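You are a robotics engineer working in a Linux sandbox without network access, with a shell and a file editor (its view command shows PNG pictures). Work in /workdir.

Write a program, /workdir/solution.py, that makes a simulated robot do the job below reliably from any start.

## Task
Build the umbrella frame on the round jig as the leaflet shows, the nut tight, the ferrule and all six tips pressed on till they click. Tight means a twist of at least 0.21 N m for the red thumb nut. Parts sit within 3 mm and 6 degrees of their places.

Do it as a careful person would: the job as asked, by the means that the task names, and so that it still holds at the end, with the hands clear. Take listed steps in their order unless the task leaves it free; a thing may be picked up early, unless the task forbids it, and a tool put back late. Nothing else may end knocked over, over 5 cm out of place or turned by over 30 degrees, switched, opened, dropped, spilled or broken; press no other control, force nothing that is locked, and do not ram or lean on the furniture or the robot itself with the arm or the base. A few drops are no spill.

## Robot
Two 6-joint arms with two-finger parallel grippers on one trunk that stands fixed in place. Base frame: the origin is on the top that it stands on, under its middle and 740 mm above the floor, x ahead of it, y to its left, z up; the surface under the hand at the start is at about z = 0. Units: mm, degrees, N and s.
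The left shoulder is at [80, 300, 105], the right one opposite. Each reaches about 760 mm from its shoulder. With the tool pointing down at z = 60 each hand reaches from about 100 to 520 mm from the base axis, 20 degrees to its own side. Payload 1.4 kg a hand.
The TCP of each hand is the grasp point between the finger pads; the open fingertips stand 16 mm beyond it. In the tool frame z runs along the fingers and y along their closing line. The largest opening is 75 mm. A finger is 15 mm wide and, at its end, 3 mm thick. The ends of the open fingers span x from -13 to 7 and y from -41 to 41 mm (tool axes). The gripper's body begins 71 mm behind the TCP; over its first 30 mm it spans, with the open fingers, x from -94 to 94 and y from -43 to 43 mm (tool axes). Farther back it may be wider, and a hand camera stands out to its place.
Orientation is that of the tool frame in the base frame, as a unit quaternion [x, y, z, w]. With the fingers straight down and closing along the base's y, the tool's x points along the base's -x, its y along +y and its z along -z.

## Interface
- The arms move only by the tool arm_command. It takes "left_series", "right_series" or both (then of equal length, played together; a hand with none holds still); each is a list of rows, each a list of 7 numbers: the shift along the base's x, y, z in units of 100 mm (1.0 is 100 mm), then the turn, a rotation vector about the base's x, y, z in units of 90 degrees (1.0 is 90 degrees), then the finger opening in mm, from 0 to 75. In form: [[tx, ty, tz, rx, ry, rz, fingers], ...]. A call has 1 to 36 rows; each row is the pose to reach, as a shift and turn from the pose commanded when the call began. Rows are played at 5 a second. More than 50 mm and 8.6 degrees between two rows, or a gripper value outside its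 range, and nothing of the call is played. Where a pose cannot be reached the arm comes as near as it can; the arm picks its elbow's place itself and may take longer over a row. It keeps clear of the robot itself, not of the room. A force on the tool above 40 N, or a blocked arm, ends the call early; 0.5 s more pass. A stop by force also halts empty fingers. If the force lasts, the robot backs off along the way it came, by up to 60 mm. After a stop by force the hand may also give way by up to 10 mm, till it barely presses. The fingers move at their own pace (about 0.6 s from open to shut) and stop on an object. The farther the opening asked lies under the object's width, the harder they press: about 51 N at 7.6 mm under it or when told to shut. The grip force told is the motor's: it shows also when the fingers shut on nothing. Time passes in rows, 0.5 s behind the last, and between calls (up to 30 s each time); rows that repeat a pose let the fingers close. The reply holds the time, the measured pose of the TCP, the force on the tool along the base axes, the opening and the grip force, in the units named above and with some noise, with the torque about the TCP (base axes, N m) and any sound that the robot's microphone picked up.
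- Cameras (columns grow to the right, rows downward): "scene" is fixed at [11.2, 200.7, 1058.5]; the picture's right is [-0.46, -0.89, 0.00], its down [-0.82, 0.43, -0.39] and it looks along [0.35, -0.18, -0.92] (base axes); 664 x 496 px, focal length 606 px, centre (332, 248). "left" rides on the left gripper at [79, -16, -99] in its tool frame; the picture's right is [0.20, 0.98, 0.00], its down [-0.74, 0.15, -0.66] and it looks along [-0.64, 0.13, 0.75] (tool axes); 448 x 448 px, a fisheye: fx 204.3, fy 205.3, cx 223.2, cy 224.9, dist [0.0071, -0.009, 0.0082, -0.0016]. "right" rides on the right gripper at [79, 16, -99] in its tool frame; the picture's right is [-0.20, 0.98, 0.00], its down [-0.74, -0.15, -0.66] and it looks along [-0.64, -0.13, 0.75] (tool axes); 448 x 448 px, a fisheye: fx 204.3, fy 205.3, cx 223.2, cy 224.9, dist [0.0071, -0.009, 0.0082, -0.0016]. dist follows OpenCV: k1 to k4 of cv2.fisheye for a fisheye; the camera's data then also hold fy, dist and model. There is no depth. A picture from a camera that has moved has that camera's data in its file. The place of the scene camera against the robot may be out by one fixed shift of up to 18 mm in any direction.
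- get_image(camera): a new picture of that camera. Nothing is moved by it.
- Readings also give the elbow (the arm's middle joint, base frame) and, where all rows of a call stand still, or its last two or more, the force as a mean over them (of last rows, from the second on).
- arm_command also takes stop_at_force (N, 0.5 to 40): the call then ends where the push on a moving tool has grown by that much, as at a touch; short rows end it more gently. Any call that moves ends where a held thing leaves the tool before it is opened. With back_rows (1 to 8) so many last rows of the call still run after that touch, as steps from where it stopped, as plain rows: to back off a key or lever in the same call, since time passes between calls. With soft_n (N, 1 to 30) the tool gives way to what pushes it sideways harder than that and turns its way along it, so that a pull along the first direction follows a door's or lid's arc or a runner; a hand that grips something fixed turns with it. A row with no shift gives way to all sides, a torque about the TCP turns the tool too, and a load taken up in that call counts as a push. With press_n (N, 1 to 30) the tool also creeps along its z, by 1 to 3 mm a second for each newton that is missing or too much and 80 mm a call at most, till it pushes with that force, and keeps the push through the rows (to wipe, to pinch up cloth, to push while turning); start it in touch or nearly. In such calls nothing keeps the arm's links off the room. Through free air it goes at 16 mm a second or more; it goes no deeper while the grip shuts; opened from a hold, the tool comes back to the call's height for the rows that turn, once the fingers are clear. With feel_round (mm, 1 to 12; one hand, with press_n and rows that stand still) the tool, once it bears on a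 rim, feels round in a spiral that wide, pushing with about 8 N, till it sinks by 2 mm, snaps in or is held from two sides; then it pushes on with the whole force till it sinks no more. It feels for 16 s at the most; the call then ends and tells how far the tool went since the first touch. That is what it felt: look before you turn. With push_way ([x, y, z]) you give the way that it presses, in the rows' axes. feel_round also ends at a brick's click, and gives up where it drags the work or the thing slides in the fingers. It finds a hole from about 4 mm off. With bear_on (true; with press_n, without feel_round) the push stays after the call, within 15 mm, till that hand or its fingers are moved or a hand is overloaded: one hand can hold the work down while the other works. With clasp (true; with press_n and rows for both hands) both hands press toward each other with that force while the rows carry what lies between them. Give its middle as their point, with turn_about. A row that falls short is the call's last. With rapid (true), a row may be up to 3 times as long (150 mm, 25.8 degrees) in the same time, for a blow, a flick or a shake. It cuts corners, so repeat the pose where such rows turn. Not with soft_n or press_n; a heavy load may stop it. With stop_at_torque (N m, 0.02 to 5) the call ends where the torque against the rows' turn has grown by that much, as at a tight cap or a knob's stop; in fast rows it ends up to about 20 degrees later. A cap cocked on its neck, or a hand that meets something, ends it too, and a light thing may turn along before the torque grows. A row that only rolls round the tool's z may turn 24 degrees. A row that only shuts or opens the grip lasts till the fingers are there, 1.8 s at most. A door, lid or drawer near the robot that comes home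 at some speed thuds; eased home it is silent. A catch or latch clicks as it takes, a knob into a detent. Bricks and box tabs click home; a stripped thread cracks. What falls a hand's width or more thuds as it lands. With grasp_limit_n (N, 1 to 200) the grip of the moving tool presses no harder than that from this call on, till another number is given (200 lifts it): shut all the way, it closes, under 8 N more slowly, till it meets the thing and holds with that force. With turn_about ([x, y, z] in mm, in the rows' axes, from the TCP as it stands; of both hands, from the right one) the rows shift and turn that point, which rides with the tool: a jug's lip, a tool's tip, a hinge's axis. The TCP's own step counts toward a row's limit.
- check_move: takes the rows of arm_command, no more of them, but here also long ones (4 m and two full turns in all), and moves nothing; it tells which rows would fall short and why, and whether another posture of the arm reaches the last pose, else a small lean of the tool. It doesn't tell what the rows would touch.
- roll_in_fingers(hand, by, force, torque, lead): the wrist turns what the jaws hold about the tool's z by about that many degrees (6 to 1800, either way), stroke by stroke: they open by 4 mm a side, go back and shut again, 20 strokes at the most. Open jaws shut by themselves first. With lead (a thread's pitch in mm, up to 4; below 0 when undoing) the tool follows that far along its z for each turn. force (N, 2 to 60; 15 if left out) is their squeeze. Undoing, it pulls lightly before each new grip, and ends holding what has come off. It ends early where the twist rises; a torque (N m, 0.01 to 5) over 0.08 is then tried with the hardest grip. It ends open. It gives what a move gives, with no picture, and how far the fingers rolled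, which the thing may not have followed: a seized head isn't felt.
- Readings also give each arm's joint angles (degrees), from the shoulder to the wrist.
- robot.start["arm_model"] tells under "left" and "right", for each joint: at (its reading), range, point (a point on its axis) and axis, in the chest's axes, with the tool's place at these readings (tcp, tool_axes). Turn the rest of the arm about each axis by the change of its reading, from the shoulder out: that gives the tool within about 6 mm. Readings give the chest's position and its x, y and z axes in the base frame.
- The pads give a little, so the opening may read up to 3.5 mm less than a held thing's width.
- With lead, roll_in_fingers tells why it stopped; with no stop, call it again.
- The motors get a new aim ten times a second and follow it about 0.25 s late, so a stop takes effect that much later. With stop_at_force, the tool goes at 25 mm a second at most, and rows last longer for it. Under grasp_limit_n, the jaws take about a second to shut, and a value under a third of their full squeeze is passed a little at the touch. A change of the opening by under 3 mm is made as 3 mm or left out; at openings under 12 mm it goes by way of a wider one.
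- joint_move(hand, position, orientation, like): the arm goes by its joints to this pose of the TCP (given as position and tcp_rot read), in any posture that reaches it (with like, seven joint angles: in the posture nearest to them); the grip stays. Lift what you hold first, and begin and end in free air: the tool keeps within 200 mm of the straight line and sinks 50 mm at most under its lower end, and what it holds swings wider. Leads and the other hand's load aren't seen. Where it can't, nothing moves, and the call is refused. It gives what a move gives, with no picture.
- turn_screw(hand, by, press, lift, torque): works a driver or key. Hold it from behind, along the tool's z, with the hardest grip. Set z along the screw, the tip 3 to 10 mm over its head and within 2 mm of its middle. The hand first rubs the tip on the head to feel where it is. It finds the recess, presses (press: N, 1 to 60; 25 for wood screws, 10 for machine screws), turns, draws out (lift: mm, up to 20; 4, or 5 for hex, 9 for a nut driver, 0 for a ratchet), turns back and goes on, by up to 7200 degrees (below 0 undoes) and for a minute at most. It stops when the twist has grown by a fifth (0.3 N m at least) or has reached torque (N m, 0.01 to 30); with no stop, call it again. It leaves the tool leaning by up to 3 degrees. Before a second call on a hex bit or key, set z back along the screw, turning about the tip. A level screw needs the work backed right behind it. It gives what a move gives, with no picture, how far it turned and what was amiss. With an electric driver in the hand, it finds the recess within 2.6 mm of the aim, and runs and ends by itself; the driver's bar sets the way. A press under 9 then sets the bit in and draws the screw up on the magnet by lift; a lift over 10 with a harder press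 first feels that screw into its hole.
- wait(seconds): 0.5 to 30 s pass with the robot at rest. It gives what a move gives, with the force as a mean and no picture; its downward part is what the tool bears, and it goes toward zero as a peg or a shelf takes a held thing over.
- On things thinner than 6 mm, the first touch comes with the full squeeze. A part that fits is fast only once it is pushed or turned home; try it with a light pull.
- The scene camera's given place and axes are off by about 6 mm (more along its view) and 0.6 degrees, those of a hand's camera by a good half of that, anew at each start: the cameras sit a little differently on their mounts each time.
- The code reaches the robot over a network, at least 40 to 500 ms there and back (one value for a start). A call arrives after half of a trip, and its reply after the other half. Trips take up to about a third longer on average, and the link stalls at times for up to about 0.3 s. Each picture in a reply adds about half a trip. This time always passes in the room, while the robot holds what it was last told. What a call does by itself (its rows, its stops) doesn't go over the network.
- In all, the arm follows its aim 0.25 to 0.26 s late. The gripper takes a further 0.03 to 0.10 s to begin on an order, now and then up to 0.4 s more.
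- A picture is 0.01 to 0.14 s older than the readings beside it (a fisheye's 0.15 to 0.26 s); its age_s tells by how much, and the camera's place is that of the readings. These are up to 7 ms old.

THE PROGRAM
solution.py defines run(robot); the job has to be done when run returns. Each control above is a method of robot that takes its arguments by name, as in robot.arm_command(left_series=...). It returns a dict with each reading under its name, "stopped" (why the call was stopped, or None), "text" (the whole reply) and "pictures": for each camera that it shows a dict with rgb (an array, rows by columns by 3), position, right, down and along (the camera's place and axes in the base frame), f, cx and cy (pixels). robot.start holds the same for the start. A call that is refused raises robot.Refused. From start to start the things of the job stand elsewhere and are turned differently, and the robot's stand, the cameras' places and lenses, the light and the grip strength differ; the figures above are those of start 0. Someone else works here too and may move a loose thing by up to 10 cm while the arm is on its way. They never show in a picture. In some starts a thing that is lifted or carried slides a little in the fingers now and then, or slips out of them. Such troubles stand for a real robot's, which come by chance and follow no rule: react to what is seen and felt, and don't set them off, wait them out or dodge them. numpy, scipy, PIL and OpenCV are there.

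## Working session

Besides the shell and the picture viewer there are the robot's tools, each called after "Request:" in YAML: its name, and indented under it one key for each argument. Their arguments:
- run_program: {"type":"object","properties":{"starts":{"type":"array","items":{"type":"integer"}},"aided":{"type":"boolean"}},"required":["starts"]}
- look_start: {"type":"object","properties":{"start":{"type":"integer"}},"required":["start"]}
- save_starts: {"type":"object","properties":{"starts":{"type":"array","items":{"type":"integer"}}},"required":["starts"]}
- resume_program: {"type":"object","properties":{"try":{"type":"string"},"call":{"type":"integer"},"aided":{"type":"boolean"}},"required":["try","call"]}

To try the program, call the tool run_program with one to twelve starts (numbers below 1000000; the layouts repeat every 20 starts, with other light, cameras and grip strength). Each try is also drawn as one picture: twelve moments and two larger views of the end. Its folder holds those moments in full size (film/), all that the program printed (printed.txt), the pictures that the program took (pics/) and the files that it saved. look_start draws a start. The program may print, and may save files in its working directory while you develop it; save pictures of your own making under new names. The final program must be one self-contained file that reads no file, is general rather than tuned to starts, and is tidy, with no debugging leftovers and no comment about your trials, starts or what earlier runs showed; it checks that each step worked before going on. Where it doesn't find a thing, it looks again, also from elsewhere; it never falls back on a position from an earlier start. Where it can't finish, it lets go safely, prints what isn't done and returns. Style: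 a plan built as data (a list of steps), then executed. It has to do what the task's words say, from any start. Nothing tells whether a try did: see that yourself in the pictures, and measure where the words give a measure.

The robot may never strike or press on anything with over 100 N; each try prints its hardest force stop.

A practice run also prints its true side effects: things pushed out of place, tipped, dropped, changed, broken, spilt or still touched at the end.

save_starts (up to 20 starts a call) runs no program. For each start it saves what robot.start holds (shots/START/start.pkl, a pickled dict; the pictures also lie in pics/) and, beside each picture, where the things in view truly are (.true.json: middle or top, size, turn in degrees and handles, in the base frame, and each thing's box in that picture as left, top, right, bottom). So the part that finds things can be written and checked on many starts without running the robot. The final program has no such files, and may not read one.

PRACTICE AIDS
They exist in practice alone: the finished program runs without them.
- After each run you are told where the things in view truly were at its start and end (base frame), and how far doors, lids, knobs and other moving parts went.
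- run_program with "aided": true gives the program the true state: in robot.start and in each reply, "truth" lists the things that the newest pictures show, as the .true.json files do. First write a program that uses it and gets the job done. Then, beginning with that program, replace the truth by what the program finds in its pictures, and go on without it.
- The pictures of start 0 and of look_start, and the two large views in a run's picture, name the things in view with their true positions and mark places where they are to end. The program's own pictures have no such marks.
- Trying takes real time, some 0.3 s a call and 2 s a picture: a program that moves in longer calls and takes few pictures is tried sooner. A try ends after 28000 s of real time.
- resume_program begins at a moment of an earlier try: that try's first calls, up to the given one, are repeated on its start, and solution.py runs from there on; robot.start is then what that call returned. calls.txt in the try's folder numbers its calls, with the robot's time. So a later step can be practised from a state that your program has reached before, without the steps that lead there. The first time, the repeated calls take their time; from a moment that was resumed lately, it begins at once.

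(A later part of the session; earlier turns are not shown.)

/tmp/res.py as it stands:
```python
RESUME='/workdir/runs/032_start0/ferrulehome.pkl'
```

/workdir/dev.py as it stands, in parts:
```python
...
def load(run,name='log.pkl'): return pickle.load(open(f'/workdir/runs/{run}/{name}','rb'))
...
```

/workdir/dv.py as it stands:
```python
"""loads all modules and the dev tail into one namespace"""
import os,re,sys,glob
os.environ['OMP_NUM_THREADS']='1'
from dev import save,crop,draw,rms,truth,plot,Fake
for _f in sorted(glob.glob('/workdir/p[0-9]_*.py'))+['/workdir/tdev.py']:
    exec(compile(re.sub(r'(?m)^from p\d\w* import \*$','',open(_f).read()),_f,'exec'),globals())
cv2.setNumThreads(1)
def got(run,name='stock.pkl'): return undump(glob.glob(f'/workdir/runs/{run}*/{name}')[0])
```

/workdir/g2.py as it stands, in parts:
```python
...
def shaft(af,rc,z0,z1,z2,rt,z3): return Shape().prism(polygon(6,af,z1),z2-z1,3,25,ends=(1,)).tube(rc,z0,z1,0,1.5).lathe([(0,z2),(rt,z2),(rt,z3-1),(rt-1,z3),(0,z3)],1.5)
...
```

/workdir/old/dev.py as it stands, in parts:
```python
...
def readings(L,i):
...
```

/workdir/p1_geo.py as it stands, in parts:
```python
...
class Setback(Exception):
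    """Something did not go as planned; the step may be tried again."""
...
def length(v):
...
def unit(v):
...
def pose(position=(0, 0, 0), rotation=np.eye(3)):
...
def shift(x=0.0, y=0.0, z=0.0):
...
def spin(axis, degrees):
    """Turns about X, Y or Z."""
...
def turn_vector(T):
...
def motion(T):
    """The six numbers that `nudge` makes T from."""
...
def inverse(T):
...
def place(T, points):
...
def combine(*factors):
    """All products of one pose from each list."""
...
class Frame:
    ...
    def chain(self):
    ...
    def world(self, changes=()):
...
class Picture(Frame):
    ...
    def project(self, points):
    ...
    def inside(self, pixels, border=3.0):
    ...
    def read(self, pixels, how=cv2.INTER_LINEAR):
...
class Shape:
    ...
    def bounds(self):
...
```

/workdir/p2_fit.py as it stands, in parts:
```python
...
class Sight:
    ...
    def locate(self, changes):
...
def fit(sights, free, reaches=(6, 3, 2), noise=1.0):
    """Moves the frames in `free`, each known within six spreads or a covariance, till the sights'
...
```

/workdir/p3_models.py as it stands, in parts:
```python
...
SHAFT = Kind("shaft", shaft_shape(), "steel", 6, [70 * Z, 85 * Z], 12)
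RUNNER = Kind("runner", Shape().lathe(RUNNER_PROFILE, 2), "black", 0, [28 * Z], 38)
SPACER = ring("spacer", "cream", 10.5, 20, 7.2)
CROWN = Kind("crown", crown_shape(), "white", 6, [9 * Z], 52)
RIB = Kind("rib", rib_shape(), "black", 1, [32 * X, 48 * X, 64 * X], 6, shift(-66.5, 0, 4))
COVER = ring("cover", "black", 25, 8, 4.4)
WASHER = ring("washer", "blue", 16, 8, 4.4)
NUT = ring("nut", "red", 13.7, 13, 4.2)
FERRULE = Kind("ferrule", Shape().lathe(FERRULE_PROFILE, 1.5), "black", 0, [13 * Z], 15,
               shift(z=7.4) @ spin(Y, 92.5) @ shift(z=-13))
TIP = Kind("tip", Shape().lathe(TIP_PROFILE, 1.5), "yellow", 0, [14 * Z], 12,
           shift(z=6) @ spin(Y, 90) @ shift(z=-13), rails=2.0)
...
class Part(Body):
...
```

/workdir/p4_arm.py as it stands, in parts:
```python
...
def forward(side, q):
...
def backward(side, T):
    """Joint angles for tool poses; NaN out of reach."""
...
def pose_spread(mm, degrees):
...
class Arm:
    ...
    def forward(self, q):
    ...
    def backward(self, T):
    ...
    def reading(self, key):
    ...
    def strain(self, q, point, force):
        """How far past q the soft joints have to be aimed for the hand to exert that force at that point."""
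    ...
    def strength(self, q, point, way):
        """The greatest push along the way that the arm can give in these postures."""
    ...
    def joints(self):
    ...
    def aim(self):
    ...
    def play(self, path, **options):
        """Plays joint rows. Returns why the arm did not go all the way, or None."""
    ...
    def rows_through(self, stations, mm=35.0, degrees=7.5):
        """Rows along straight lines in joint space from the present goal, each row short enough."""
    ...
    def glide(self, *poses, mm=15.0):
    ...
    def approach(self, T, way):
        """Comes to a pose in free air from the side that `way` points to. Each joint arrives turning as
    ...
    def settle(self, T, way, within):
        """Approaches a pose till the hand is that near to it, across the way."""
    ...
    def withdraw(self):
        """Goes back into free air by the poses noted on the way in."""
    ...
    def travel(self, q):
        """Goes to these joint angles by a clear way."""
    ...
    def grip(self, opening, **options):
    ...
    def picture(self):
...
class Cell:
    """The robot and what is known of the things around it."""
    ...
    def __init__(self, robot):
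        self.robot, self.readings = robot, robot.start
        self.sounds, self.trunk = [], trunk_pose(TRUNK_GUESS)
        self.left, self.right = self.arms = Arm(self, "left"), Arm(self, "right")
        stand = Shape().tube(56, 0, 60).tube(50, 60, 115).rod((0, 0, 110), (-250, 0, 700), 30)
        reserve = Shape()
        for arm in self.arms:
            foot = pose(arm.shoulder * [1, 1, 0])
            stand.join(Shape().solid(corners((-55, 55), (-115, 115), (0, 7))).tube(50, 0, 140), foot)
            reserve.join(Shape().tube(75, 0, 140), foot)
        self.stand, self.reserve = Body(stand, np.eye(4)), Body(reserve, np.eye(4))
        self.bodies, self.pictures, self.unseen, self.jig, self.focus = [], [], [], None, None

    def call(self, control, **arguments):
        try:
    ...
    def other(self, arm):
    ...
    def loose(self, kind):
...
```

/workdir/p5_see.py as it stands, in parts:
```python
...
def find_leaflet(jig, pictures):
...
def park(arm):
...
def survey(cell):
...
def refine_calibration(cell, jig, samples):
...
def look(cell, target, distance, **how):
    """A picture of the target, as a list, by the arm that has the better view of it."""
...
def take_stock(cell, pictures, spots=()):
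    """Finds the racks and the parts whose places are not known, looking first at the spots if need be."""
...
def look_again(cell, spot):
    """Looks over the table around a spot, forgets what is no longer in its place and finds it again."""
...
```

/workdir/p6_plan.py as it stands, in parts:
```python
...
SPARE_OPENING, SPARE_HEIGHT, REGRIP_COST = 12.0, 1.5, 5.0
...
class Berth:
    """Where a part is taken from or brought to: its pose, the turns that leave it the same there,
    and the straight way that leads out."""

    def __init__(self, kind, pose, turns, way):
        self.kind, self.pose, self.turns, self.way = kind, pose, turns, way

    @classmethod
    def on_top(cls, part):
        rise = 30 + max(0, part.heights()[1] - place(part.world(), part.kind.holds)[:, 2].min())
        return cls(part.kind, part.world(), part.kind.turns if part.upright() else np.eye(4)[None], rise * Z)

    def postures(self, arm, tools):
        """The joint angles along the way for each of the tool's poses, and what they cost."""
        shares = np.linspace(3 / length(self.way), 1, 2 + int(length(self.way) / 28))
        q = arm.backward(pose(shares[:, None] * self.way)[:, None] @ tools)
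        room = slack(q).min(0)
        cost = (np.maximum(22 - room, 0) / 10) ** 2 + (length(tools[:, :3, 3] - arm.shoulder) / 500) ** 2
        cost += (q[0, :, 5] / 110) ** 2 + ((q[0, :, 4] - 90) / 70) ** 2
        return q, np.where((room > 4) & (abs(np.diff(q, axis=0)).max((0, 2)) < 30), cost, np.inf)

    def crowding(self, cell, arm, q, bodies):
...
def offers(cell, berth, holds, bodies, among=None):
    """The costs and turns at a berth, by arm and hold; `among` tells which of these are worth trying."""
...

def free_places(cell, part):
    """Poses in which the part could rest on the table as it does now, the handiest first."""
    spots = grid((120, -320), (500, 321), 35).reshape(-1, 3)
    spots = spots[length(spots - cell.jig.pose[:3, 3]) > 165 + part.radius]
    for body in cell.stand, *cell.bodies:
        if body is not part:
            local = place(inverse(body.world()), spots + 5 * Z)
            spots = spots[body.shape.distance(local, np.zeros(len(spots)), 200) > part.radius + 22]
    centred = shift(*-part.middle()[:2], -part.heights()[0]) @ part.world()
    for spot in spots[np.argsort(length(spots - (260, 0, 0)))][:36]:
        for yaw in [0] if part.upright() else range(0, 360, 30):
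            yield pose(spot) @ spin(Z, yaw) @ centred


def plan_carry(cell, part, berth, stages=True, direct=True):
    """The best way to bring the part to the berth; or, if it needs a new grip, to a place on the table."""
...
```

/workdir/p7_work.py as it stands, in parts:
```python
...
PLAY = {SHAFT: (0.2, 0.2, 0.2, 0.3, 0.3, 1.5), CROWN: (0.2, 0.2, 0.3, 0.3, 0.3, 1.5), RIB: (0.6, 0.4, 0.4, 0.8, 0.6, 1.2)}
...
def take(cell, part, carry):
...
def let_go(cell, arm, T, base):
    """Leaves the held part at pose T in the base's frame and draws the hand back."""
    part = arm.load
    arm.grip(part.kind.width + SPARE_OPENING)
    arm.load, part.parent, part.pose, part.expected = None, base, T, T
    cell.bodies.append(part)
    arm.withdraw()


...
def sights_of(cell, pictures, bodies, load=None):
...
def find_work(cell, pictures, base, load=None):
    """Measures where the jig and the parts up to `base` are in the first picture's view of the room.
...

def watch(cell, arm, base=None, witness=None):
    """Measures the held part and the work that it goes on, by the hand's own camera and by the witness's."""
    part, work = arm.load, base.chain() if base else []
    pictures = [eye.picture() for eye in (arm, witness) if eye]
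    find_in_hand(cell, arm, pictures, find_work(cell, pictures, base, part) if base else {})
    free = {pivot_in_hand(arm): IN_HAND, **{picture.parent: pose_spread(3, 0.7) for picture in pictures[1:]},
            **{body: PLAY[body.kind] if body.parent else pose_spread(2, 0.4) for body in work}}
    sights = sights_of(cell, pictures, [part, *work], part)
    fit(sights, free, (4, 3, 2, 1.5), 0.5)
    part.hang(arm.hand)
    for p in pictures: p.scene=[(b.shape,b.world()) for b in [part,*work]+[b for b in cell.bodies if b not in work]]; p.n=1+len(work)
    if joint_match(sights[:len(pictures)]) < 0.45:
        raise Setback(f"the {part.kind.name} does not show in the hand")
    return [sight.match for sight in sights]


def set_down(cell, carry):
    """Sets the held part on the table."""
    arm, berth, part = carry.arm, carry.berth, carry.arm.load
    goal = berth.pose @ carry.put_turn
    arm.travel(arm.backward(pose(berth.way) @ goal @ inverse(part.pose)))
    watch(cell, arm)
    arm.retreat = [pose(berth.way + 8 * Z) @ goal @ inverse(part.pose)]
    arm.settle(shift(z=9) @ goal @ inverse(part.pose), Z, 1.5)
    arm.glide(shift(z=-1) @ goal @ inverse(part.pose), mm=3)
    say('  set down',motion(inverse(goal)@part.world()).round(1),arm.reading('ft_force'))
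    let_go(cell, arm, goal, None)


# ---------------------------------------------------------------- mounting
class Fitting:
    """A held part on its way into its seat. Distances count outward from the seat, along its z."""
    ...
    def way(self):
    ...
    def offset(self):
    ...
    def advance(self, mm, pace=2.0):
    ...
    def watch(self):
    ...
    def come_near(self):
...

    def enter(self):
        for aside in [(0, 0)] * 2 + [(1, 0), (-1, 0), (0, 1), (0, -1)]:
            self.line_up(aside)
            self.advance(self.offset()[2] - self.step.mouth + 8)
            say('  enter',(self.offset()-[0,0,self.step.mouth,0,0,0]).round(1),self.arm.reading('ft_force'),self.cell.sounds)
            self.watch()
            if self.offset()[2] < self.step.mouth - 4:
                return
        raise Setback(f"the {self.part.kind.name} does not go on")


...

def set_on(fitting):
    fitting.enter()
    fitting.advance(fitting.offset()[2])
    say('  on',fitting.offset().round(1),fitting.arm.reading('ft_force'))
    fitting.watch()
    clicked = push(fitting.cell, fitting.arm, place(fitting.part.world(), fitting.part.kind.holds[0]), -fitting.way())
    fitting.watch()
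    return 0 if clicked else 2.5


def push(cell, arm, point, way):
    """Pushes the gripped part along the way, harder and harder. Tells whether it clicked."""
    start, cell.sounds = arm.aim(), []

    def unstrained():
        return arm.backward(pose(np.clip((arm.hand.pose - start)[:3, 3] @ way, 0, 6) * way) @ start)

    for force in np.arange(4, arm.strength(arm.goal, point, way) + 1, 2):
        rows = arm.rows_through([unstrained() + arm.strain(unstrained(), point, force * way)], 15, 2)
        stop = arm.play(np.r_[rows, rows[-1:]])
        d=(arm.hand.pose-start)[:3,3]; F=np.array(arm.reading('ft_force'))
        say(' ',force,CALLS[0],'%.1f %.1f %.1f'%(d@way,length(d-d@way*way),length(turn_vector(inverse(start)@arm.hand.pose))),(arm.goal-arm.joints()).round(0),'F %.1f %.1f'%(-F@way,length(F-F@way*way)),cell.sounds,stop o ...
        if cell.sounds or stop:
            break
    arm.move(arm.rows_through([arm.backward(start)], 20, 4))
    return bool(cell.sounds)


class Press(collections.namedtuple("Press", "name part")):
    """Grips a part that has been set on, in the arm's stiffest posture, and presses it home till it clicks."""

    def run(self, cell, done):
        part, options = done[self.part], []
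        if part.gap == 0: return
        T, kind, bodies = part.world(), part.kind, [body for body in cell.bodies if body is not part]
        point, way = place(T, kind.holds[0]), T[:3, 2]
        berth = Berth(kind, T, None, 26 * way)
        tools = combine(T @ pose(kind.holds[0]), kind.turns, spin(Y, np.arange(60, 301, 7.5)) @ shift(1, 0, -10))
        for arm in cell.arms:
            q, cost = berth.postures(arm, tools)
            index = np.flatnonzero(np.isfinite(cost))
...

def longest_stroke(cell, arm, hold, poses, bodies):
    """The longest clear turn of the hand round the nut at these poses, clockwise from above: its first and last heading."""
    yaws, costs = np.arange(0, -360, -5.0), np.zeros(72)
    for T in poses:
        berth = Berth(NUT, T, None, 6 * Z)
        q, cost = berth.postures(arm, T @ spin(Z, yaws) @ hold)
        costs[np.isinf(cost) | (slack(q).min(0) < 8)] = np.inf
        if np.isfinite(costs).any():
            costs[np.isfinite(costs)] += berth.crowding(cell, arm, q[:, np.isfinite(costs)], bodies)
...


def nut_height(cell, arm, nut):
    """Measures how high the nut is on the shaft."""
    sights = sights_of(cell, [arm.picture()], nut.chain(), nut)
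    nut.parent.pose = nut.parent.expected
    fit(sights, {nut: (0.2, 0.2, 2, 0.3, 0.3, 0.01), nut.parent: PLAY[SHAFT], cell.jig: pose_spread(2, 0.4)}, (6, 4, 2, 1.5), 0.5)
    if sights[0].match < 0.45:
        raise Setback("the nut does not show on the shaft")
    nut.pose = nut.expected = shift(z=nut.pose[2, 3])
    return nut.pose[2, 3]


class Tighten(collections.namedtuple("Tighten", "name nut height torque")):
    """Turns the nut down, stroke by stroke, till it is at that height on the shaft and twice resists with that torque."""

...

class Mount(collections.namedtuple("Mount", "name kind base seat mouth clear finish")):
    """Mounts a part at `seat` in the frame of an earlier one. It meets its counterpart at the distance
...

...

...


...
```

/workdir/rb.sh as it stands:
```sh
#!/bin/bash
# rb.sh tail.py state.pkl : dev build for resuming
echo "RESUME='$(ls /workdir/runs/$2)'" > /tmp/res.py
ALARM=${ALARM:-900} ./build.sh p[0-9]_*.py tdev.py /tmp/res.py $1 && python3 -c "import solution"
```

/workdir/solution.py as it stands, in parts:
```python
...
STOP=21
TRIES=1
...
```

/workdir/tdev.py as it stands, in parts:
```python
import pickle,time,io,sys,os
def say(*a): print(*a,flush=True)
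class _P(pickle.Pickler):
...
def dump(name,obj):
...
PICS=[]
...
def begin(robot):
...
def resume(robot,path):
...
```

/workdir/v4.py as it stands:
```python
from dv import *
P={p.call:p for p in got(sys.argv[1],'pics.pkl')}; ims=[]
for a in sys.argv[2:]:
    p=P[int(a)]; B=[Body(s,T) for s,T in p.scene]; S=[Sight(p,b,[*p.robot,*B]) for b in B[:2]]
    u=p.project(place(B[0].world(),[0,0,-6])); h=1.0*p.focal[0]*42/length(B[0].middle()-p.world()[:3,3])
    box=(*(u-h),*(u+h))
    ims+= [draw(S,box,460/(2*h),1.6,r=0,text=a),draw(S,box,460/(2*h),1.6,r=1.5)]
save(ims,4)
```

Request:
resume_program:
  try: "032_start0"
  call: 631

```text
start 0: the program ran to its end; ended at 1594 s after 56 calls; force stops 0; side effects: rs tip1 is still touched; picture: runs/036_start0/film.png
truly, at the start (base frame, mm): umbrella shaft middle [473.0, 346.0, 81.0], turned -92.0 degrees; black runner middle [571.0, 433.0, 16.0], turned -175.0 degrees; cream spacer middle [139.0, 198.0, 10.0], turned 159.0 degrees; white crown middle [288.0, 211.0, 8.0], turned -165.0 degrees; black rib middle [367.0, -299.0, 20.0], turned 109.0 degrees; black rib middle [404.0, -290.0, 20.0], turned 109.0 degrees; black rib middle [441.0, -280.0, 20.0], turned 109.0 degrees; black rib middle [475.0, -262.0, 20.0], turned 109.0 degrees; black rib middle [512.0, -253.0, 20.0], turned 109.0 degrees; black rib middle [549.0, -244.0, 20.0], turned 109.0 degrees; black cover middle [184.0, 13.0, 4.0], turned -19.0 degrees; blue washer middle [481.0, -116.0, 4.0], turned -67.0 degrees; yellow tip middle [473.0, 301.0, 16.0], turned -92.0 degrees; yellow tip middle [471.0, 268.0, 16.0], turned -92.0 degrees; yellow tip middle [470.0, 235.0, 16.0], turned -92.0 degrees; yellow tip middle [469.0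, 202.0, 16.0], turned -92.0 degrees
truly, at the end (base frame, mm): black runner middle [360.0, -50.0, 62.0], turned 106.0 degrees; white crown middle [359.0, -51.0, 106.0], turned 147.0 degrees; black rib middle [290.0, -6.0, 109.0], turned 105.0 degrees; black rib middle [286.0, -88.0, 109.0], turned -137.0 degrees; black rib middle [431.0, -13.0, 110.0], turned 18.0 degrees; black rib middle [356.0, -132.0, 109.0], turned -39.0 degrees; black rib middle [363.0, 31.0, 109.0], turned -63.0 degrees; black rib middle [428.0, -94.0, 109.0], turned 128.0 degrees; black cover middle [358.0, -51.0, 118.0], turned -22.0 degrees; blue washer middle [359.0, -51.0, 126.0], turned 82.0 degrees; yellow tip middle [472.0, 300.0, 16.0], turned -92.0 degrees; yellow tip middle [500.0, 22.0, 110.0], turned -62.0 degrees; yellow tip middle [469.0, 234.0, 16.0], turned -92.0 degrees; yellow tip middle [468.0, 202.0, 16.0], turned -92.0 degrees; yellow tip middle [467.0, 169.0, 16.0], turned -92.0 degrees; yellow tip middle [466.0, 136.0, 16.0], turned -92.0 degrees
take tip left 634 match 0.89 [ 0.5 -0.4  0.2 -2.3  0.  -0. ]
  top 2.1 [3.9, -0.3, 5.1]
  miss [-0.4 -0.1  0.1 -0.1 -0.2 -0.2] width 10.2 F [1.1, 0.3, 1.2]
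  witness 80 0.93 -> 0.23 17 [ 21.  34.  62.  39.  44. -67.] [  64. -163.   72.]
  first tilt 30 [21. 36. 67. 51. 76. 57.]
  watch 646 95 74 94 92 0 0 0 0 78 87 [ 7.  10.3 14.4 -2.   1.7  1.5] inhand [0.4 0.1 0.8 0.9] 
  watch 649 88 69 94 92 0 0 0 0 83 89 [-0.2 -0.3  3.3 -0.4 -0.3  0.4] inhand [ 1.  -0.  -0.2  0.2] 
  enter [-0.  -0.4 -4.7 -0.7 -0.8  0.1] [3.3, -0.5, 0.4] []
  watch 652 88 81 93 91 0 0 0 0 84 87 [-0.1  0.1 -2.7 -1.2 -1.  -0.4] inhand [ 1.  -0.  -0.2  0.3] 
  watch 655 92 72 92 92 0 0 0 0 80 90 [ 1.1  0.3  2.3  0.9  1.7 -0.2] inhand [ 0.8 -0.1 -0.3  1.9] 
  enter [-0.9  0.6 -5.8 -0.3 -0.8  0.3] [2.7, -0.5, 0.1] []
  watch 661 92 85 93 91 0 0 0 0 87 83 [-0.2  0.1 -2.5 -0.7 -2.1  0.5] inhand [0.7 0.  0.2 0.6] 
  watch 664 91 72 83 91 0 0 0 0 81 88 [-0.   0.4  0.6 -0.8 -1.  -0.1] inhand [ 0.9 -0.  -0.2 -0. ] 
  enter [-0.7 -0.5 -6.  -0.2 -0.3 -0.2] [2.6, -0.2, 0.5] []
  watch 668 87 78 95 91 0 0 0 0 82 85 [-0.2  0.1 -2.8 -0.2 -0.1 -0.3] inhand [ 0.9  0.  -0.1  0.3] 
  watch 671 88 66 92 92 0 0 0 0 82 91 [-0.9 -0.   1.   0.1  0.2  0.2] inhand [ 1.1 -0.  -0.4  0.3] 
  enter [-0.7 -0.2 -5.5 -0.4 -0.4  0.3] [3.1, -1.2, 1.0] []
  watch 674 89 87 95 90 0 0 0 0 81 85 [-0.3  0.1 -2.8 -0.3 -0.3  0.2] inhand [ 0.9 -0.  -0.1  0.5] 
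  watch 677 89 70 88 92 0 0 0 0 78 87 [-0.2  1.1  0.7 -0.2 -0.3  0.1] inhand [ 1.1 -0.  -0.4  0.2] 
  enter [-0.7  0.9 -5.  -0.5 -1.1  0. ] [2.6, -0.3, 0.3] []
  watch 680 92 93 94 91 0 0 0 0 85 87 [ 0.2  0.1 -2.1 -0.4 -0.8  0.3] inhand [ 0.9 -0.  -0.1  0.4] 
  watch 683 87 63 94 92 0 0 0 0 86 86 [-0.9 -0.9  2.1 -0.4 -0.9 -0.4] inhand [ 0.9 -0.  -0.2 -0.2] 
  enter [-0.4 -0.7 -5.2 -0.2 -0.5  0. ] [2.5, -0.5, 0.8] []
  watch 687 88 82 93 91 0 0 0 0 88 88 [-0.2  0.1 -2.9 -0.3 -0.3 -0. ] inhand [ 0.9 -0.  -0.1 -0.1] 
setback the tip does not go on
SETBACK the tip does not go on
real 153
```

```bash
cd /workdir; python3 - <<'E'
s=open('p7_work.py').read()
s=s.replace('''            if self.offset()[2] < self.step.mouth - 4:
''','''            if self.offset()[2] < self.step.mouth - (1.8 if self.part.kind is TIP else 4):
''')
s=s.replace('''    fitting.advance(fitting.offset()[2])
    say('  on',fitting.offset().round(1),fitting.arm.reading('ft_force'))
    fitting.watch()
''','')
s=s.replace("@ way, 0, 6) * way)","@ way, 0, 16) * way)")
open('p7_work.py','w').write(s)
E
sed -i 's/^STOP=.*/STOP=18/' t7.py; ALARM=900 ./rb.sh t7.py 032_start0/ferrulehome.pkl; rm -f v/a.png; python3 v4.py 036 648 649 651 652
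```

```text
(no output)
```

Request:
resume_program:
  try: "032_start0"
  call: 631

```text
start 0: the program ran to its end; ended at 1551 s after 29 calls; force stops 0; side effects: none; picture: runs/037_start0/film.png
truly, at the start (base frame, mm): umbrella shaft middle [473.0, 346.0, 81.0], turned -92.0 degrees; black runner middle [571.0, 433.0, 16.0], turned -175.0 degrees; cream spacer middle [139.0, 198.0, 10.0], turned 159.0 degrees; white crown middle [288.0, 211.0, 8.0], turned -165.0 degrees; black rib middle [367.0, -299.0, 20.0], turned 109.0 degrees; black rib middle [404.0, -290.0, 20.0], turned 109.0 degrees; black rib middle [441.0, -280.0, 20.0], turned 109.0 degrees; black rib middle [475.0, -262.0, 20.0], turned 109.0 degrees; black rib middle [512.0, -253.0, 20.0], turned 109.0 degrees; black rib middle [549.0, -244.0, 20.0], turned 109.0 degrees; black cover middle [184.0, 13.0, 4.0], turned -19.0 degrees; blue washer middle [481.0, -116.0, 4.0], turned -67.0 degrees; yellow tip middle [473.0, 301.0, 16.0], turned -92.0 degrees; yellow tip middle [471.0, 268.0, 16.0], turned -92.0 degrees; yellow tip middle [470.0, 235.0, 16.0], turned -92.0 degrees; yellow tip middle [469.0, 202.0, 16.0], turned -92.0 degrees
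truly, at the end (base frame, mm): black runner middle [360.0, -50.0, 62.0], turned 105.0 degrees; white crown middle [360.0, -50.0, 106.0], turned 147.0 degrees; black rib middle [291.0, -6.0, 109.0], turned 146.0 degrees; black rib middle [287.0, -87.0, 109.0], turned -151.0 degrees; black rib middle [433.0, -12.0, 109.0], turned 27.0 degrees; black rib middle [356.0, -132.0, 109.0], turned -90.0 degrees; black rib middle [364.0, 32.0, 109.0], turned 85.0 degrees; black rib middle [429.0, -94.0, 109.0], turned -31.0 degrees; black cover middle [359.0, -50.0, 118.0], turned -23.0 degrees; blue washer middle [361.0, -50.0, 126.0], turned 82.0 degrees; yellow tip middle [472.0, 300.0, 16.0], turned -92.0 degrees; yellow tip middle [492.0, 19.0, 109.0], turned -61.0 degrees; yellow tip middle [469.0, 234.0, 16.0], turned -92.0 degrees; yellow tip middle [468.0, 201.0, 16.0], turned -92.0 degrees; yellow tip middle [467.0, 168.0, 16.0], turned -92.0 degrees; yellow tip middle [466.0, 135.0, 16.0], turned -92.0 degrees
take tip left 634 match 0.91 [ 0.5 -1.  -0.1 -1.6  0.  -0. ]
  top 2.0 [-1.1, 0.4, 3.6]
  miss [-0.5 -0.3  0.2  0.1 -0.2 -0.1] width 10.2 F [-0.3, 0.1, 1.0]
  witness 80 0.93 -> 0.23 17 [ 21.  34.  62.  39.  44. -67.] [  64. -163.   72.]
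  first tilt 30 [21. 36. 67. 51. 76. 57.]
  watch 645 99 73 92 92 0 0 0 0 79 90 [ 9.6  9.7 15.7 -2.6  1.4  1.5] inhand [ 0.7 -0.2  0.6 -0.1] 
  watch 648 95 80 95 92 0 0 0 0 85 89 [-0.4 -0.1  3.5  0.1 -0.5  0.6] inhand [ 0.8 -0.2  0.3 -0.3] 
  enter [-1.5  0.9 -4.3 -0.4 -1.4  0.5] [9.2, -2.3, 2.6] []
  watch 651 96 88 93 91 0 0 0 0 85 87 [-0.1  0.7 -2.3 -0.5 -1.  -0.1] inhand [ 0.7 -0.1  0.4 -0.1] 
  4.0 652 1.3 1.2 0.2 [ 1.  0. -0.  3. -3. -0.] F 2.6 3.4 [] 
  6.0 653 5.3 0.9 0.8 [ 2.  0.  0.  4. -5. -0.] F 5.9 1.1 [] 
  8.0 654 8.0 2.5 0.9 [ 3.  1.  0.  6. -6. -0.] F 8.8 0.7 [] 
  10.0 655 13.8 1.5 1.5 [ 3.  0.  1.  7. -8. -0.] F 11.0 1.9 ['snap'] 
  watch 658 92 99 93 83 12 0 0 0 88 86 [ -0.4  -0.  -12.3  -0.9   0.5  -0.8] inhand [ 0.9 -0.1  0.4 -1.2] 
DONE tip 1 660 1550.4
real 65
```

View /workdir/v/a.png

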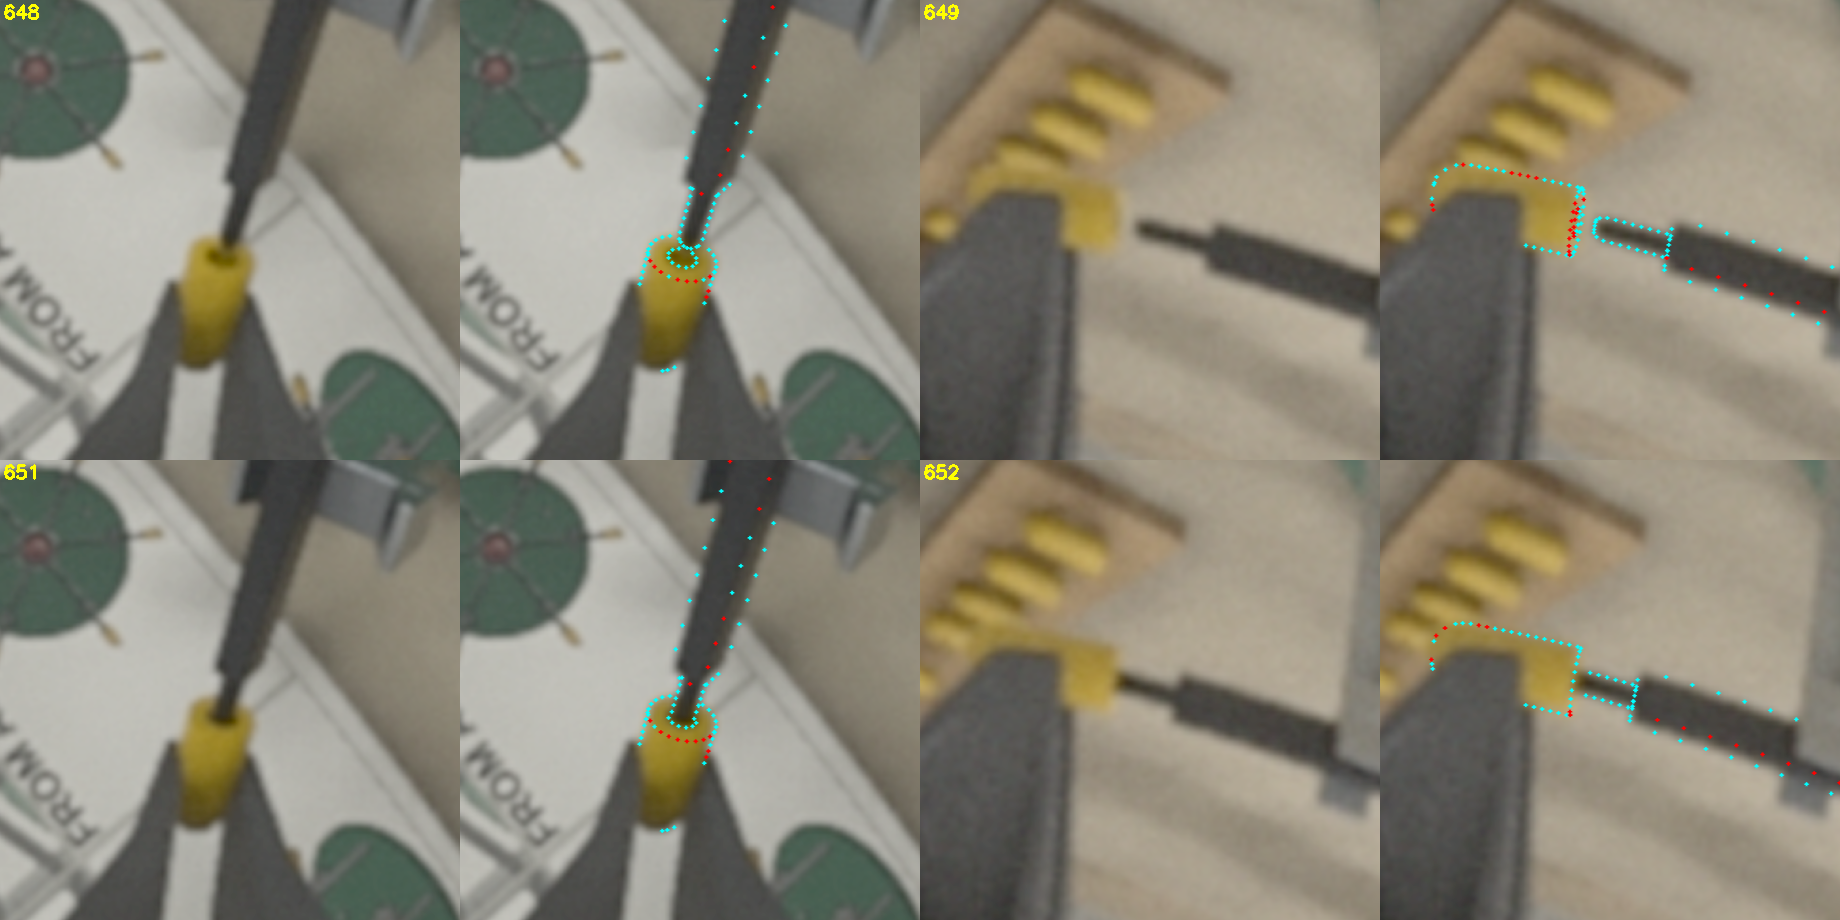

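```bash
cd /workdir; cp p7_work.py old/p7_before_press.py; python3 - <<'E'
s=open('p6_plan.py').read()
s=s.replace('''    and the straight way that leads out."""

    def __init__(self, kind, pose, turns, way):
        self.kind, self.pose, self.turns, self.way = kind, pose, turns, way
''','''    the straight way that leads out, and the force that it takes to go in."""

    def __init__(self, kind, pose, turns, way, force=0.0):
        self.kind, self.pose, self.turns, self.way, self.force = kind, pose, turns, way, force
''')
s=s.replace('''        return q, np.where((room > 4) & (abs(np.diff(q, axis=0)).max((0, 2)) < 30), cost, np.inf)
''','''        fine = (room > 4) & (abs(np.diff(q, axis=0)).max((0, 2)) < 30)
        if self.force and fine.any():
            reserve = arm.strength(q[0, fine], self.pose[:3, 3], -unit(self.way)) / self.force
            cost[fine] += np.where(reserve > 1.15, (np.maximum(1.8 - reserve, 0) / 0.25) ** 2, np.inf)
        return q, np.where(fine, cost, np.inf)
''')
s=s.replace('''def free_places(''','''def best_tool(cell, berth, holds, bodies):
    """The arm and the pose of its tool that best serve at a berth."""
    costs, turns = offers(cell, berth, holds, bodies)
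    i = np.unravel_index(costs.argmin(), costs.shape)
    if np.isinf(costs[i]):
        raise Setback(f"no hand gets at the {berth.kind.name}")
    return cell.arms[i[0]], berth.pose @ turns[i] @ holds[i[1]]


def free_places(''')
open('p6_plan.py','w').write(s)

s=open('p7_work.py').read()
old=s[s.index("def set_on(fitting)"):s.index("def longest_stroke")]
new='''def set_on(fitting):
    fitting.enter()
    fitting.advance(fitting.offset()[2])
    return 2.5


def push(arm, point, way, travel):
    """Pushes along the way, harder and harder, till the part snaps home or the hand has gone too far."""
    start, sounds = arm.aim(), arm.cell.sounds

    def gone():
        return (arm.hand.pose - start)[:3, 3] @ way

    def unstrained():
        return arm.backward(pose(np.clip(gone(), 0, travel) * way) @ start)

    for force in np.arange(4, arm.strength(arm.goal, point, way) + 3, 2):
        rows = arm.rows_through([unstrained() + arm.strain(unstrained(), point, force * way)], 15, 2)
        stop = arm.play(np.r_[rows, rows[-1:]])
        d=(arm.hand.pose-start)[:3,3]; F=np.array(arm.reading('ft_force'))
        say(' ',force,CALLS[0],'%.1f %.1f %.1f'%(d@way,length(d-d@way*way),length(turn_vector(inverse(start)@arm.hand.pose))),(arm.goal-arm.joints()).round(0),'F %.1f %.1f'%(-F@way,length(F-F@way*way)),sounds,stop or '')
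        if "snap" in sounds or stop or gone() > travel + 6:
            break
    arm.play(arm.rows_through([arm.backward(pose(-2 * way) @ arm.forward(unstrained()))], 20, 4))
    return "snap" in sounds


def press_on(fitting):
    fitting.cell.sounds.clear()
    fitting.enter(1.8)
    if not push(fitting.arm, place(fitting.part.world(), fitting.part.kind.holds[0]), -fitting.way(), 16):
        raise Setback(f"the {fitting.step.name} did not click")
    return 0


class Press(collections.namedtuple("Press", "name part force")):
    """Presses on the top of a part that has been set on, with the fingers a little apart, till it clicks."""

    def run(self, cell):
        part = cell.placed[self.part]
        top = shift(z=part.shape.bounds[1][2] - 0.5)
        berth = Berth(part.kind, part.world() @ top, part.kind.turns, 22 * Z, self.force)
        holds = spin(Y, np.arange(168, 193, 6)) @ shift(z=-16)
        arm, tool = best_tool(cell, berth, holds, [body for body in cell.bodies if body is not part])
        say('press',self.part,arm.name,arm.backward(tool).round(),arm.strength(arm.backward(tool),berth.pose[:3,3],-Z))
        park(cell.other(arm))
        arm.opening, hold = 6.0, inverse(part.world()) @ tool
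        arm.travel(arm.backward(pose(berth.way) @ tool))
        arm.retreat = [arm.aim()]
        arm.approach(shift(z=12) @ tool, Z)
        match = locate(cell, arm, part, (0.3, 0.3, 1.5, 1, 1, 0.01))
        say('  seen',match,motion(inverse(tool)@part.world()@hold).round(1))
        if match < 0.45:
            raise Setback(f"the {self.part} does not show in its place")
        arm.settle(shift(z=4) @ part.world() @ hold, Z, 0.8)
        arm.glide(part.world() @ hold, mm=2)
        cell.sounds.clear()
        if not push(arm, place(part.world() @ top, (0, 0, 0)), -Z, 8):
            raise Setback(f"the {self.part} did not click")
        part.pose = part.expected = part.expected @ shift(z=-2.5)
        cell.done.append(self)
        arm.withdraw()


class Straighten(collections.namedtuple("Straighten", "name ribs within")):
    """Brings ribs that the nut has dragged aside back to the middle of their forks, by pinching them there."""

    def swings(self, cell):
        """How far the end of each rib is from the middle of its fork."""
        pictures = look(cell, cell.jig.pose[:3, 3] + 100 * Z, 220, elevation=80)
        if not pictures:
            raise Setback("there is no view of the frame")
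        for name in self.ribs:
            rib = cell.placed[name]
            find_work(cell, pictures, rib)
            swing, rib.pose = place(inverse(rib.expected) @ rib.pose, 133 * X)[1], rib.expected
            yield swing

    def run(self, cell):
        for _ in range(2 * len(self.ribs)):
            swings = np.array(list(self.swings(cell)))
            say('  swings',CALLS[0],swings.round(1))
            if abs(swings).max() < self.within:
                return
            rib = cell.placed[self.ribs[abs(swings).argmax()]]
            tip = next(body for body in cell.bodies if body.parent is rib)
            holds = combine(pose(TIP.holds[0]), spin(Y, np.arange(0, 360, 10)) @ shift(z=-8))
            berth = Berth(TIP, tip.world(), spin(Z, [0, 180]), 30 * Z)
            arm, tool = best_tool(cell, berth, holds, [body for body in cell.bodies if body is not tip])
            park(cell.other(arm))
            arm.opening, hold = TIP.width + 2 * SPARE_OPENING, inverse(tip.world()) @ tool
            arm.travel(arm.backward(pose(berth.way) @ tool))
            arm.retreat = [arm.aim()]
            arm.approach(shift(z=20) @ tool, Z)
            find_work(cell, [arm.picture()], rib.parent)
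            arm.settle(tip.world() @ hold, Z, 0.8)
            arm.grip(TIP.width - 1)
            arm.grip(TIP.width + 2 * SPARE_OPENING)
            arm.withdraw()
        raise Setback("the ribs do not stay in the middle of their forks")


'''
s=s.replace(old,new)
old=s[s.index("def nut_height"):s.index("class Tighten")]
new='''def nut_height(cell, arm, nut):
    """Measures how high the nut is on the shaft."""
    if locate(cell, arm, nut, (0.2, 0.2, 2, 0.3, 0.3, 0.01)) < 0.45:
        raise Setback("the nut does not show on the shaft")
    nut.pose = nut.expected = shift(z=nut.pose[2, 3])
    return nut.pose[2, 3]


'''
s=s.replace(old,new)
s=s.replace('''def watch(cell, arm, base=None''','''def locate(cell, arm, part, spread):
    """Measures a part on the shaft by one hand's camera. Returns how well it matches."""
    sights = sights_of(cell, [arm.picture()], part.chain())
    part.parent.pose, part.pose = part.parent.expected, part.expected
    fit(sights, {part: spread, part.parent: PLAY[SHAFT], cell.jig: pose_spread(2, 0.4)}, (6, 4, 2, 1.5), 0.5)
    return sights[0].match


def watch(cell, arm, base=None''')
s=s.replace("    def enter(self):","    def enter(self, depth=4.0):").replace("(1.8 if self.part.kind is TIP else 4)","depth")
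s=s.replace('''    def run(self, cell, done):
        nut, options = done[self.nut], []''','''    def run(self, cell):
        nut, options = cell.placed[self.nut], []''')
s=s.replace('''    cell.bodies.append(part)
    arm.withdraw()
''','''    cell.bodies.append(part)
''').replace('''    """Leaves the held part at pose T in the base's frame and draws the hand back."""
    part = arm.load
    arm.grip(part.kind.width + SPARE_OPENING)
    arm.load, part.parent, part.pose, part.expected = None, base, T, T
''','''    """Leaves the held part at pose T in the base's frame."""
    part = arm.load
    arm.load, part.parent, part.pose, part.expected = None, base, T, T
    arm.grip(part.kind.width + SPARE_OPENING)
''').replace('''    let_go(cell, arm, goal, None)
''','''    let_go(cell, arm, goal, None)
    arm.withdraw()
''')
s=s[:s.index("class Mount(")]+'''class Mount(collections.namedtuple("Mount", "name kind base seat mouth clear finish force", defaults=[0])):
    """Mounts a part at `seat` in the frame of an earlier one. It meets its counterpart at the distance
    `mouth` from the seat, and is free of it at the distance `clear`."""

    def berth(self, cell):
        seat = cell.placed[self.base].world() @ self.seat
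        return Berth(self.kind, seat, self.kind.turns, (self.clear + 22) * seat[:3, 2], self.force)

    def run(self, cell):
        berth, base = self.berth(cell), cell.placed[self.base]
        part = min(cell.loose(self.kind), key=lambda part: plan_carry(cell, part, berth, stages=False).cost)
        carry = plan_carry(cell, part, berth)
        if np.isfinite(carry.cost) and carry.berth is not berth:
            take(cell, part, carry)
            set_down(cell, carry)
            carry = plan_carry(cell, part, berth, stages=False)
        if not np.isfinite(carry.cost):
            raise Setback(f"no grip serves for the {self.name}")
        take(cell, part, carry)
        fitting = Fitting(cell, carry, base, self)
        fitting.come_near()
        gap = self.finish(fitting)
        cell.placed[self.name] = part
        cell.done.append(self)
        let_go(cell, carry.arm, self.seat @ shift(z=gap), base)
        carry.arm.withdraw()


class MakeRoom(collections.namedtuple("MakeRoom", "name later")):
    """Moves the parts of later steps away from where the ribs would bar the hand from them."""

    def run(self, cell):
        ribs = [Part(RIB, step.seat, cell.placed[step.base]) for step in RIBS]
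        for step in self.later:
            part, berth = cell.loose(step.kind)[0], step.berth(cell)
            cell.bodies += ribs
            barred = plan_carry(cell, part, berth).cost > 16
            del cell.bodies[-len(ribs):]
            if barred:
                carry = plan_carry(cell, part, berth, direct=False)
                if np.isfinite(carry.cost):
                    take(cell, part, carry)
                    set_down(cell, carry)


class Survey(collections.namedtuple("Survey", "name")):
    """Looks round, calibrates the arms on the jig and finds all the parts."""

    def run(self, cell):
        if not cell.jig:
            jig, samples = survey(cell)
            refine_calibration(cell, jig, samples)
            behind = jig.pose[:3, 3] + [200, 0, 80]
            overviews = [picture for picture in cell.pictures if picture.inside(picture.project(behind), 60)]
            cell.jig = cell.placed["jig"] = jig
            cell.bodies += [jig, find_leaflet(jig, overviews[::len(overviews) // 6 + 1])[1]]
        take_stock(cell, cell.pictures)
        cell.unseen = []


RIBS = [Mount(f"rib {k + 1}", RIB, "crown", spin(Z, 60 * k) @ shift(15.5, 0, 11), 9, 9, slide_home) for k in range(6)]
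TOP = [Mount("cover", COVER, "shaft", shift(z=99), 41, 41, slide_home),
       Mount("washer", WASHER, "shaft", shift(z=107), 33, 33, slide_home),
       Mount("nut", NUT, "shaft", shift(z=115), 25, 25, set_on_thread),
       Mount("ferrule", FERRULE, "shaft", shift(z=128), 12, 12, set_on)]
TIPS = [Mount(f"tip {k + 1}", TIP, f"rib {k + 1}", shift(120) @ spin(Y, 90), 13, 13, press_on, 10) for k in range(6)]
PLAN = [Survey("look round"),
        Mount("shaft", SHAFT, "jig", shift(z=15.2), 25, 25, slide_home),
        Mount("runner", RUNNER, "shaft", shift(z=31), 68, 109, slide_home),
        Mount("spacer", SPACER, "shaft", shift(z=63), 36, 77, slide_home),
        Mount("crown", CROWN, "shaft", shift(z=83), 16, 57, slide_home),
        MakeRoom("room for the ribs", TOP), *RIBS, *TOP[:3], Tighten("nut tight", "nut", 115, 0.3), TOP[3],
        Press("ferrule home", "ferrule", 22), *TIPS, Straighten("ribs straight", [step.name for step in RIBS], 2.2)]


def recover(cell):
    """Brings the hands back into free air, empty, and finds what has gone astray."""
    for arm in cell.arms:
        if arm.load and not arm.holds(arm.load.kind):
            arm.opening, arm.load, cell.focus = arm.load.kind.width + SPARE_OPENING, None, arm.hand.pose[:3, 3] * [1, 1, 0]
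        arm.withdraw()
    for arm in cell.arms:
        if arm.load:
            park(cell.other(arm))
            set_down(cell, arm.carry)
    if cell.focus is not None:
        look_again(cell, cell.focus)
'''
open('p7_work.py','w').write(s)
s=open('p4_arm.py').read()
s=s.replace('''self.jig, self.focus = [], [], [], None, None
''','''self.jig, self.focus = [], [], [], None, None
        self.placed, self.done = {}, []
''')
open('p4_arm.py','w').write(s)
E
cat > t7.py <<'E'
def names(cell): return [s if isinstance(s,str) else s.name for s in cell.done]
def go(cell):
    t=time.time(); c=time.process_time()
    try:
        for step in PLAN[:STOP]:
            for attempt in range(TRIES):
                if step.name in names(cell): break
                try:
                    if attempt: recover(cell)
                    step.run(cell)
                    if step.name not in names(cell): cell.done.append(step)
                    cell.done=names(cell); pics,cell.pictures=cell.pictures,[]
                    dump(step.name.replace(' ','')+'.pkl',dict(cell=cell,calls=CALLS[0])); say('DONE',step.name,CALLS[0],cell.readings['clock'])
                except Setback as e:
                    say('SETBACK',step.name,CALLS[0],e); TROUBLE.append((step.name,CALLS[0],str(e)[:70]))
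                    if attempt==TRIES-1: raise
                    cell.done=names(cell); dump('fail%d.pkl'%CALLS[0],dict(cell=cell,calls=CALLS[0]))
        for a in cell.arms: park(a)
    except Setback as e: say('GAVE UP',e)
    finally:
        dump('pics.pkl',PICS); dump('log.pkl',LOG); say(' '*2300); say('last',names(cell)[-1:],'real %d cpu %d'%(time.time()-t,time.process_time()-c),*TROUBLE[:12],sep='\n' if TROUBLE else ' ')
TROUBLE=[]
def run(robot):
    begin(robot)
    if not RESUME: return go(Cell(robot))
    st=resume(robot,RESUME); cell=st['cell']
    if 'done' in st: cell.placed={k:v for k,v in st['done'].items() if v is not None}; cell.done=['look round',*st['done']]
    for a in cell.arms: a.retreat=getattr(a,'retreat',[])
    if CALLS[0]==582 and 'done' in st: cell.right.grip(cell.right.opening,grasp_limit_n=200)
    go(cell)
E
cat > rb.sh <<'E'
#!/bin/bash
# [STOP=n] [TRIES=n] rb.sh [state.pkl] : dev build, for resuming if a state is given
if [ -n "$1" ]; then R="'$(ls /workdir/runs/$1)'"; else R=None; fi
echo "RESUME=$R; STOP=${STOP:-None}; TRIES=${TRIES:-4}" > /tmp/res.py
ALARM=${ALARM:-1500} ./build.sh p[0-9]_*.py tdev.py /tmp/res.py ${TAIL:-t7.py} && python3 -c "import solution"
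E
TRIES=2 ./rb.sh 030_start0/nuttight.pkl
```

```text
(no output)
```

Request:
resume_program:
  try: "030_start0"
  call: 582

```text
start 0: the program crashed; ended at 1476 s after 35 calls; force stops 0; side effects: none; picture: runs/038_start0/film.png
truly, at the start (base frame, mm): umbrella shaft middle [473.0, 346.0, 81.0], turned -92.0 degrees; black runner middle [571.0, 433.0, 16.0], turned -175.0 degrees; cream spacer middle [139.0, 198.0, 10.0], turned 159.0 degrees; white crown middle [288.0, 211.0, 8.0], turned -165.0 degrees; black rib middle [367.0, -299.0, 20.0], turned 109.0 degrees; black rib middle [404.0, -290.0, 20.0], turned 109.0 degrees; black rib middle [441.0, -280.0, 20.0], turned 109.0 degrees; black rib middle [475.0, -262.0, 20.0], turned 109.0 degrees; black rib middle [512.0, -253.0, 20.0], turned 109.0 degrees; black rib middle [549.0, -244.0, 20.0], turned 109.0 degrees; black cover middle [184.0, 13.0, 4.0], turned -19.0 degrees; blue washer middle [481.0, -116.0, 4.0], turned -67.0 degrees; yellow tip middle [473.0, 301.0, 16.0], turned -92.0 degrees; yellow tip middle [471.0, 268.0, 16.0], turned -92.0 degrees; yellow tip middle [470.0, 235.0, 16.0], turned -92.0 degrees; yellow tip middle [469.0, 202.0, 16.0], turned -92.0 degrees
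truly, at the end (base frame, mm): black runner middle [360.0, -50.0, 62.0], turned 105.0 degrees; cream spacer middle [360.0, -50.0, 88.0], turned 97.0 degrees; white crown middle [360.0, -50.0, 106.0], turned 146.0 degrees; black rib middle [291.0, -6.0, 109.0], turned -171.0 degrees; black rib middle [287.0, -87.0, 109.0], turned -118.0 degrees; black rib middle [433.0, -12.0, 109.0], turned 7.0 degrees; black rib middle [356.0, -132.0, 109.0], turned -113.0 degrees; black rib middle [364.0, 32.0, 109.0], turned 102.0 degrees; black rib middle [429.0, -94.0, 109.0], turned -74.0 degrees; black cover middle [359.0, -50.0, 118.0], turned -23.0 degrees; blue washer middle [361.0, -50.0, 126.0], turned 82.0 degrees; yellow tip middle [472.0, 300.0, 16.0], turned -92.0 degrees; yellow tip middle [471.0, 267.0, 16.0], turned -92.0 degrees; yellow tip middle [469.0, 234.0, 16.0], turned -92.0 degrees; yellow tip middle [468.0, 201.0, 16.0], turned -92.0 degrees; yellow tip middle [467.0, 168.0, 16.0], turned -92.0 degrees
                                                                                                                                                                                                                                                                                                                                                                                                                                                                                                                                                                                                                                                                                                                                                                                                                                                                                                                                                                                                                                                                                                                                                                                                                                                                                                                                                                                                                     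                                                                                                                                                                                                                                                                                                                                                   
Traceback (most recent call last):
  File "solution.py", line 2149, in run
    go(cell)
    ~~^^^^^^
  File "solution.py", line 2140, in go
    dump('pics.pkl',PICS); dump('log.pkl',LOG); say(' '*2300); say('last',names(cell)[-1:],'real %d cpu %d'%(time.time()-t,time.process_time()-c),*TROUBLE[:12],sep='\n' if TROUBLE else ' ')
                                                               ~~~^^^^^^^^^^^^^^^^^^^^^^^^^^^^^^^^^^^^^^^^^^^^^^^^^^^^^^^^^^^^^^^^^^^^^^^^^^^^^^^^^^^^^^^^^^^^^^^^^^^^^^^^^^^^^^^^^^^^^^^^^^^
TypeError: say() got an unexpected keyword argument 'sep'
```

```bash
cd /workdir; sed -i 's/def say(\*a): print(\*a,flush=True)/def say(*a,**k): print(*a,flush=True,**k)/' tdev.py; cut -c1-200 runs/038_start0/printed.txt | head -40
```

```text
take ferrule right 585 match 1.00 [-0.1 -3.5  1.7 -4.8  0.  -0.2]
  miss [-0.7 -0.   1.4 -0.1 -0.3 -0. ] width 13.9 F [0.0, -1.5, 3.4]
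  witness 80 0.82 -> 0.23 1 [33. 42. 37. 71. 66. 10.] [-17.  90.  95.]
  first tilt 57 [ 38. -15. 120.  19.  84.  -4.]
  watch 594 97 67 85 88 88 86 [-3.2 -0.7 14.3 -0.8  1.1 -0.4] inhand [-0.1 -0.1 -1.4  1.6] 
  watch 597 94 80 100 100 89 86 [-0.9  0.9  4.1 -0.2  1.8  0.3] inhand [-0.5 -0.1 -1.6  3.4] 
  enter [ 4.7 -0.3 -0.1 -0.1 -1.6  0. ] [-0.1, -0.6, 1.8] []
  SLID [ 1.7 -0.1 -2.6  0.1  2.2 -0.2] 0.43 0.77
  watch 601 84 88 100 75 85 87 [ 3.5 -1.2  0.3 -0.5 -1.2 -0.1] inhand [-1.4 -0.   0.3  1.9] 
  watch 604 94 83 94 100 88 88 [ 0.8 -0.2  3.2  0.1  0.1 -0.2] inhand [-1.3 -0.1  0.5  1.6] 
  enter [ 0.5 -0.6 -8.   0.   0.2  0. ] [0.3, -0.1, -0.2] []
  watch 609 97 57 25 0 83 88 [ 0.8  0.2 -7.8 -0.  -0.2  0. ] inhand [-1.5  0.1  0.7  1.3] 
DONE ferrule 612 1462.9
SETBACK ferrule home 612 no hand gets at the ferrule
SETBACK ferrule home 617 no hand gets at the ferrule
GAVE UP no hand gets at the ferrule
                                                                                                                                                                                                        
Traceback (most recent call last):
  File "solution.py", line 2149, in run
    go(cell)
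    ~~^^^^^^
  File "solution.py", line 2140, in go
    dump('pics.pkl',PICS); dump('log.pkl',LOG); say(' '*2300); say('last',names(cell)[-1:],'real %d cpu %d'%(time.time()-t,time.process_time()-c),*TROUBLE[:12],sep='\n' if TROUBLE else ' ')
                                                               ~~~^^^^^^^^^^^^^^^^^^^^^^^^^^^^^^^^^^^^^^^^^^^^^^^^^^^^^^^^^^^^^^^^^^^^^^^^^^^^^^^^^^^^^^^^^^^^^^^^^^^^^^^^^^^^^^^^^^^^^^^^^^^
TypeError: say() got an unexpected keyword argument 'sep'
```

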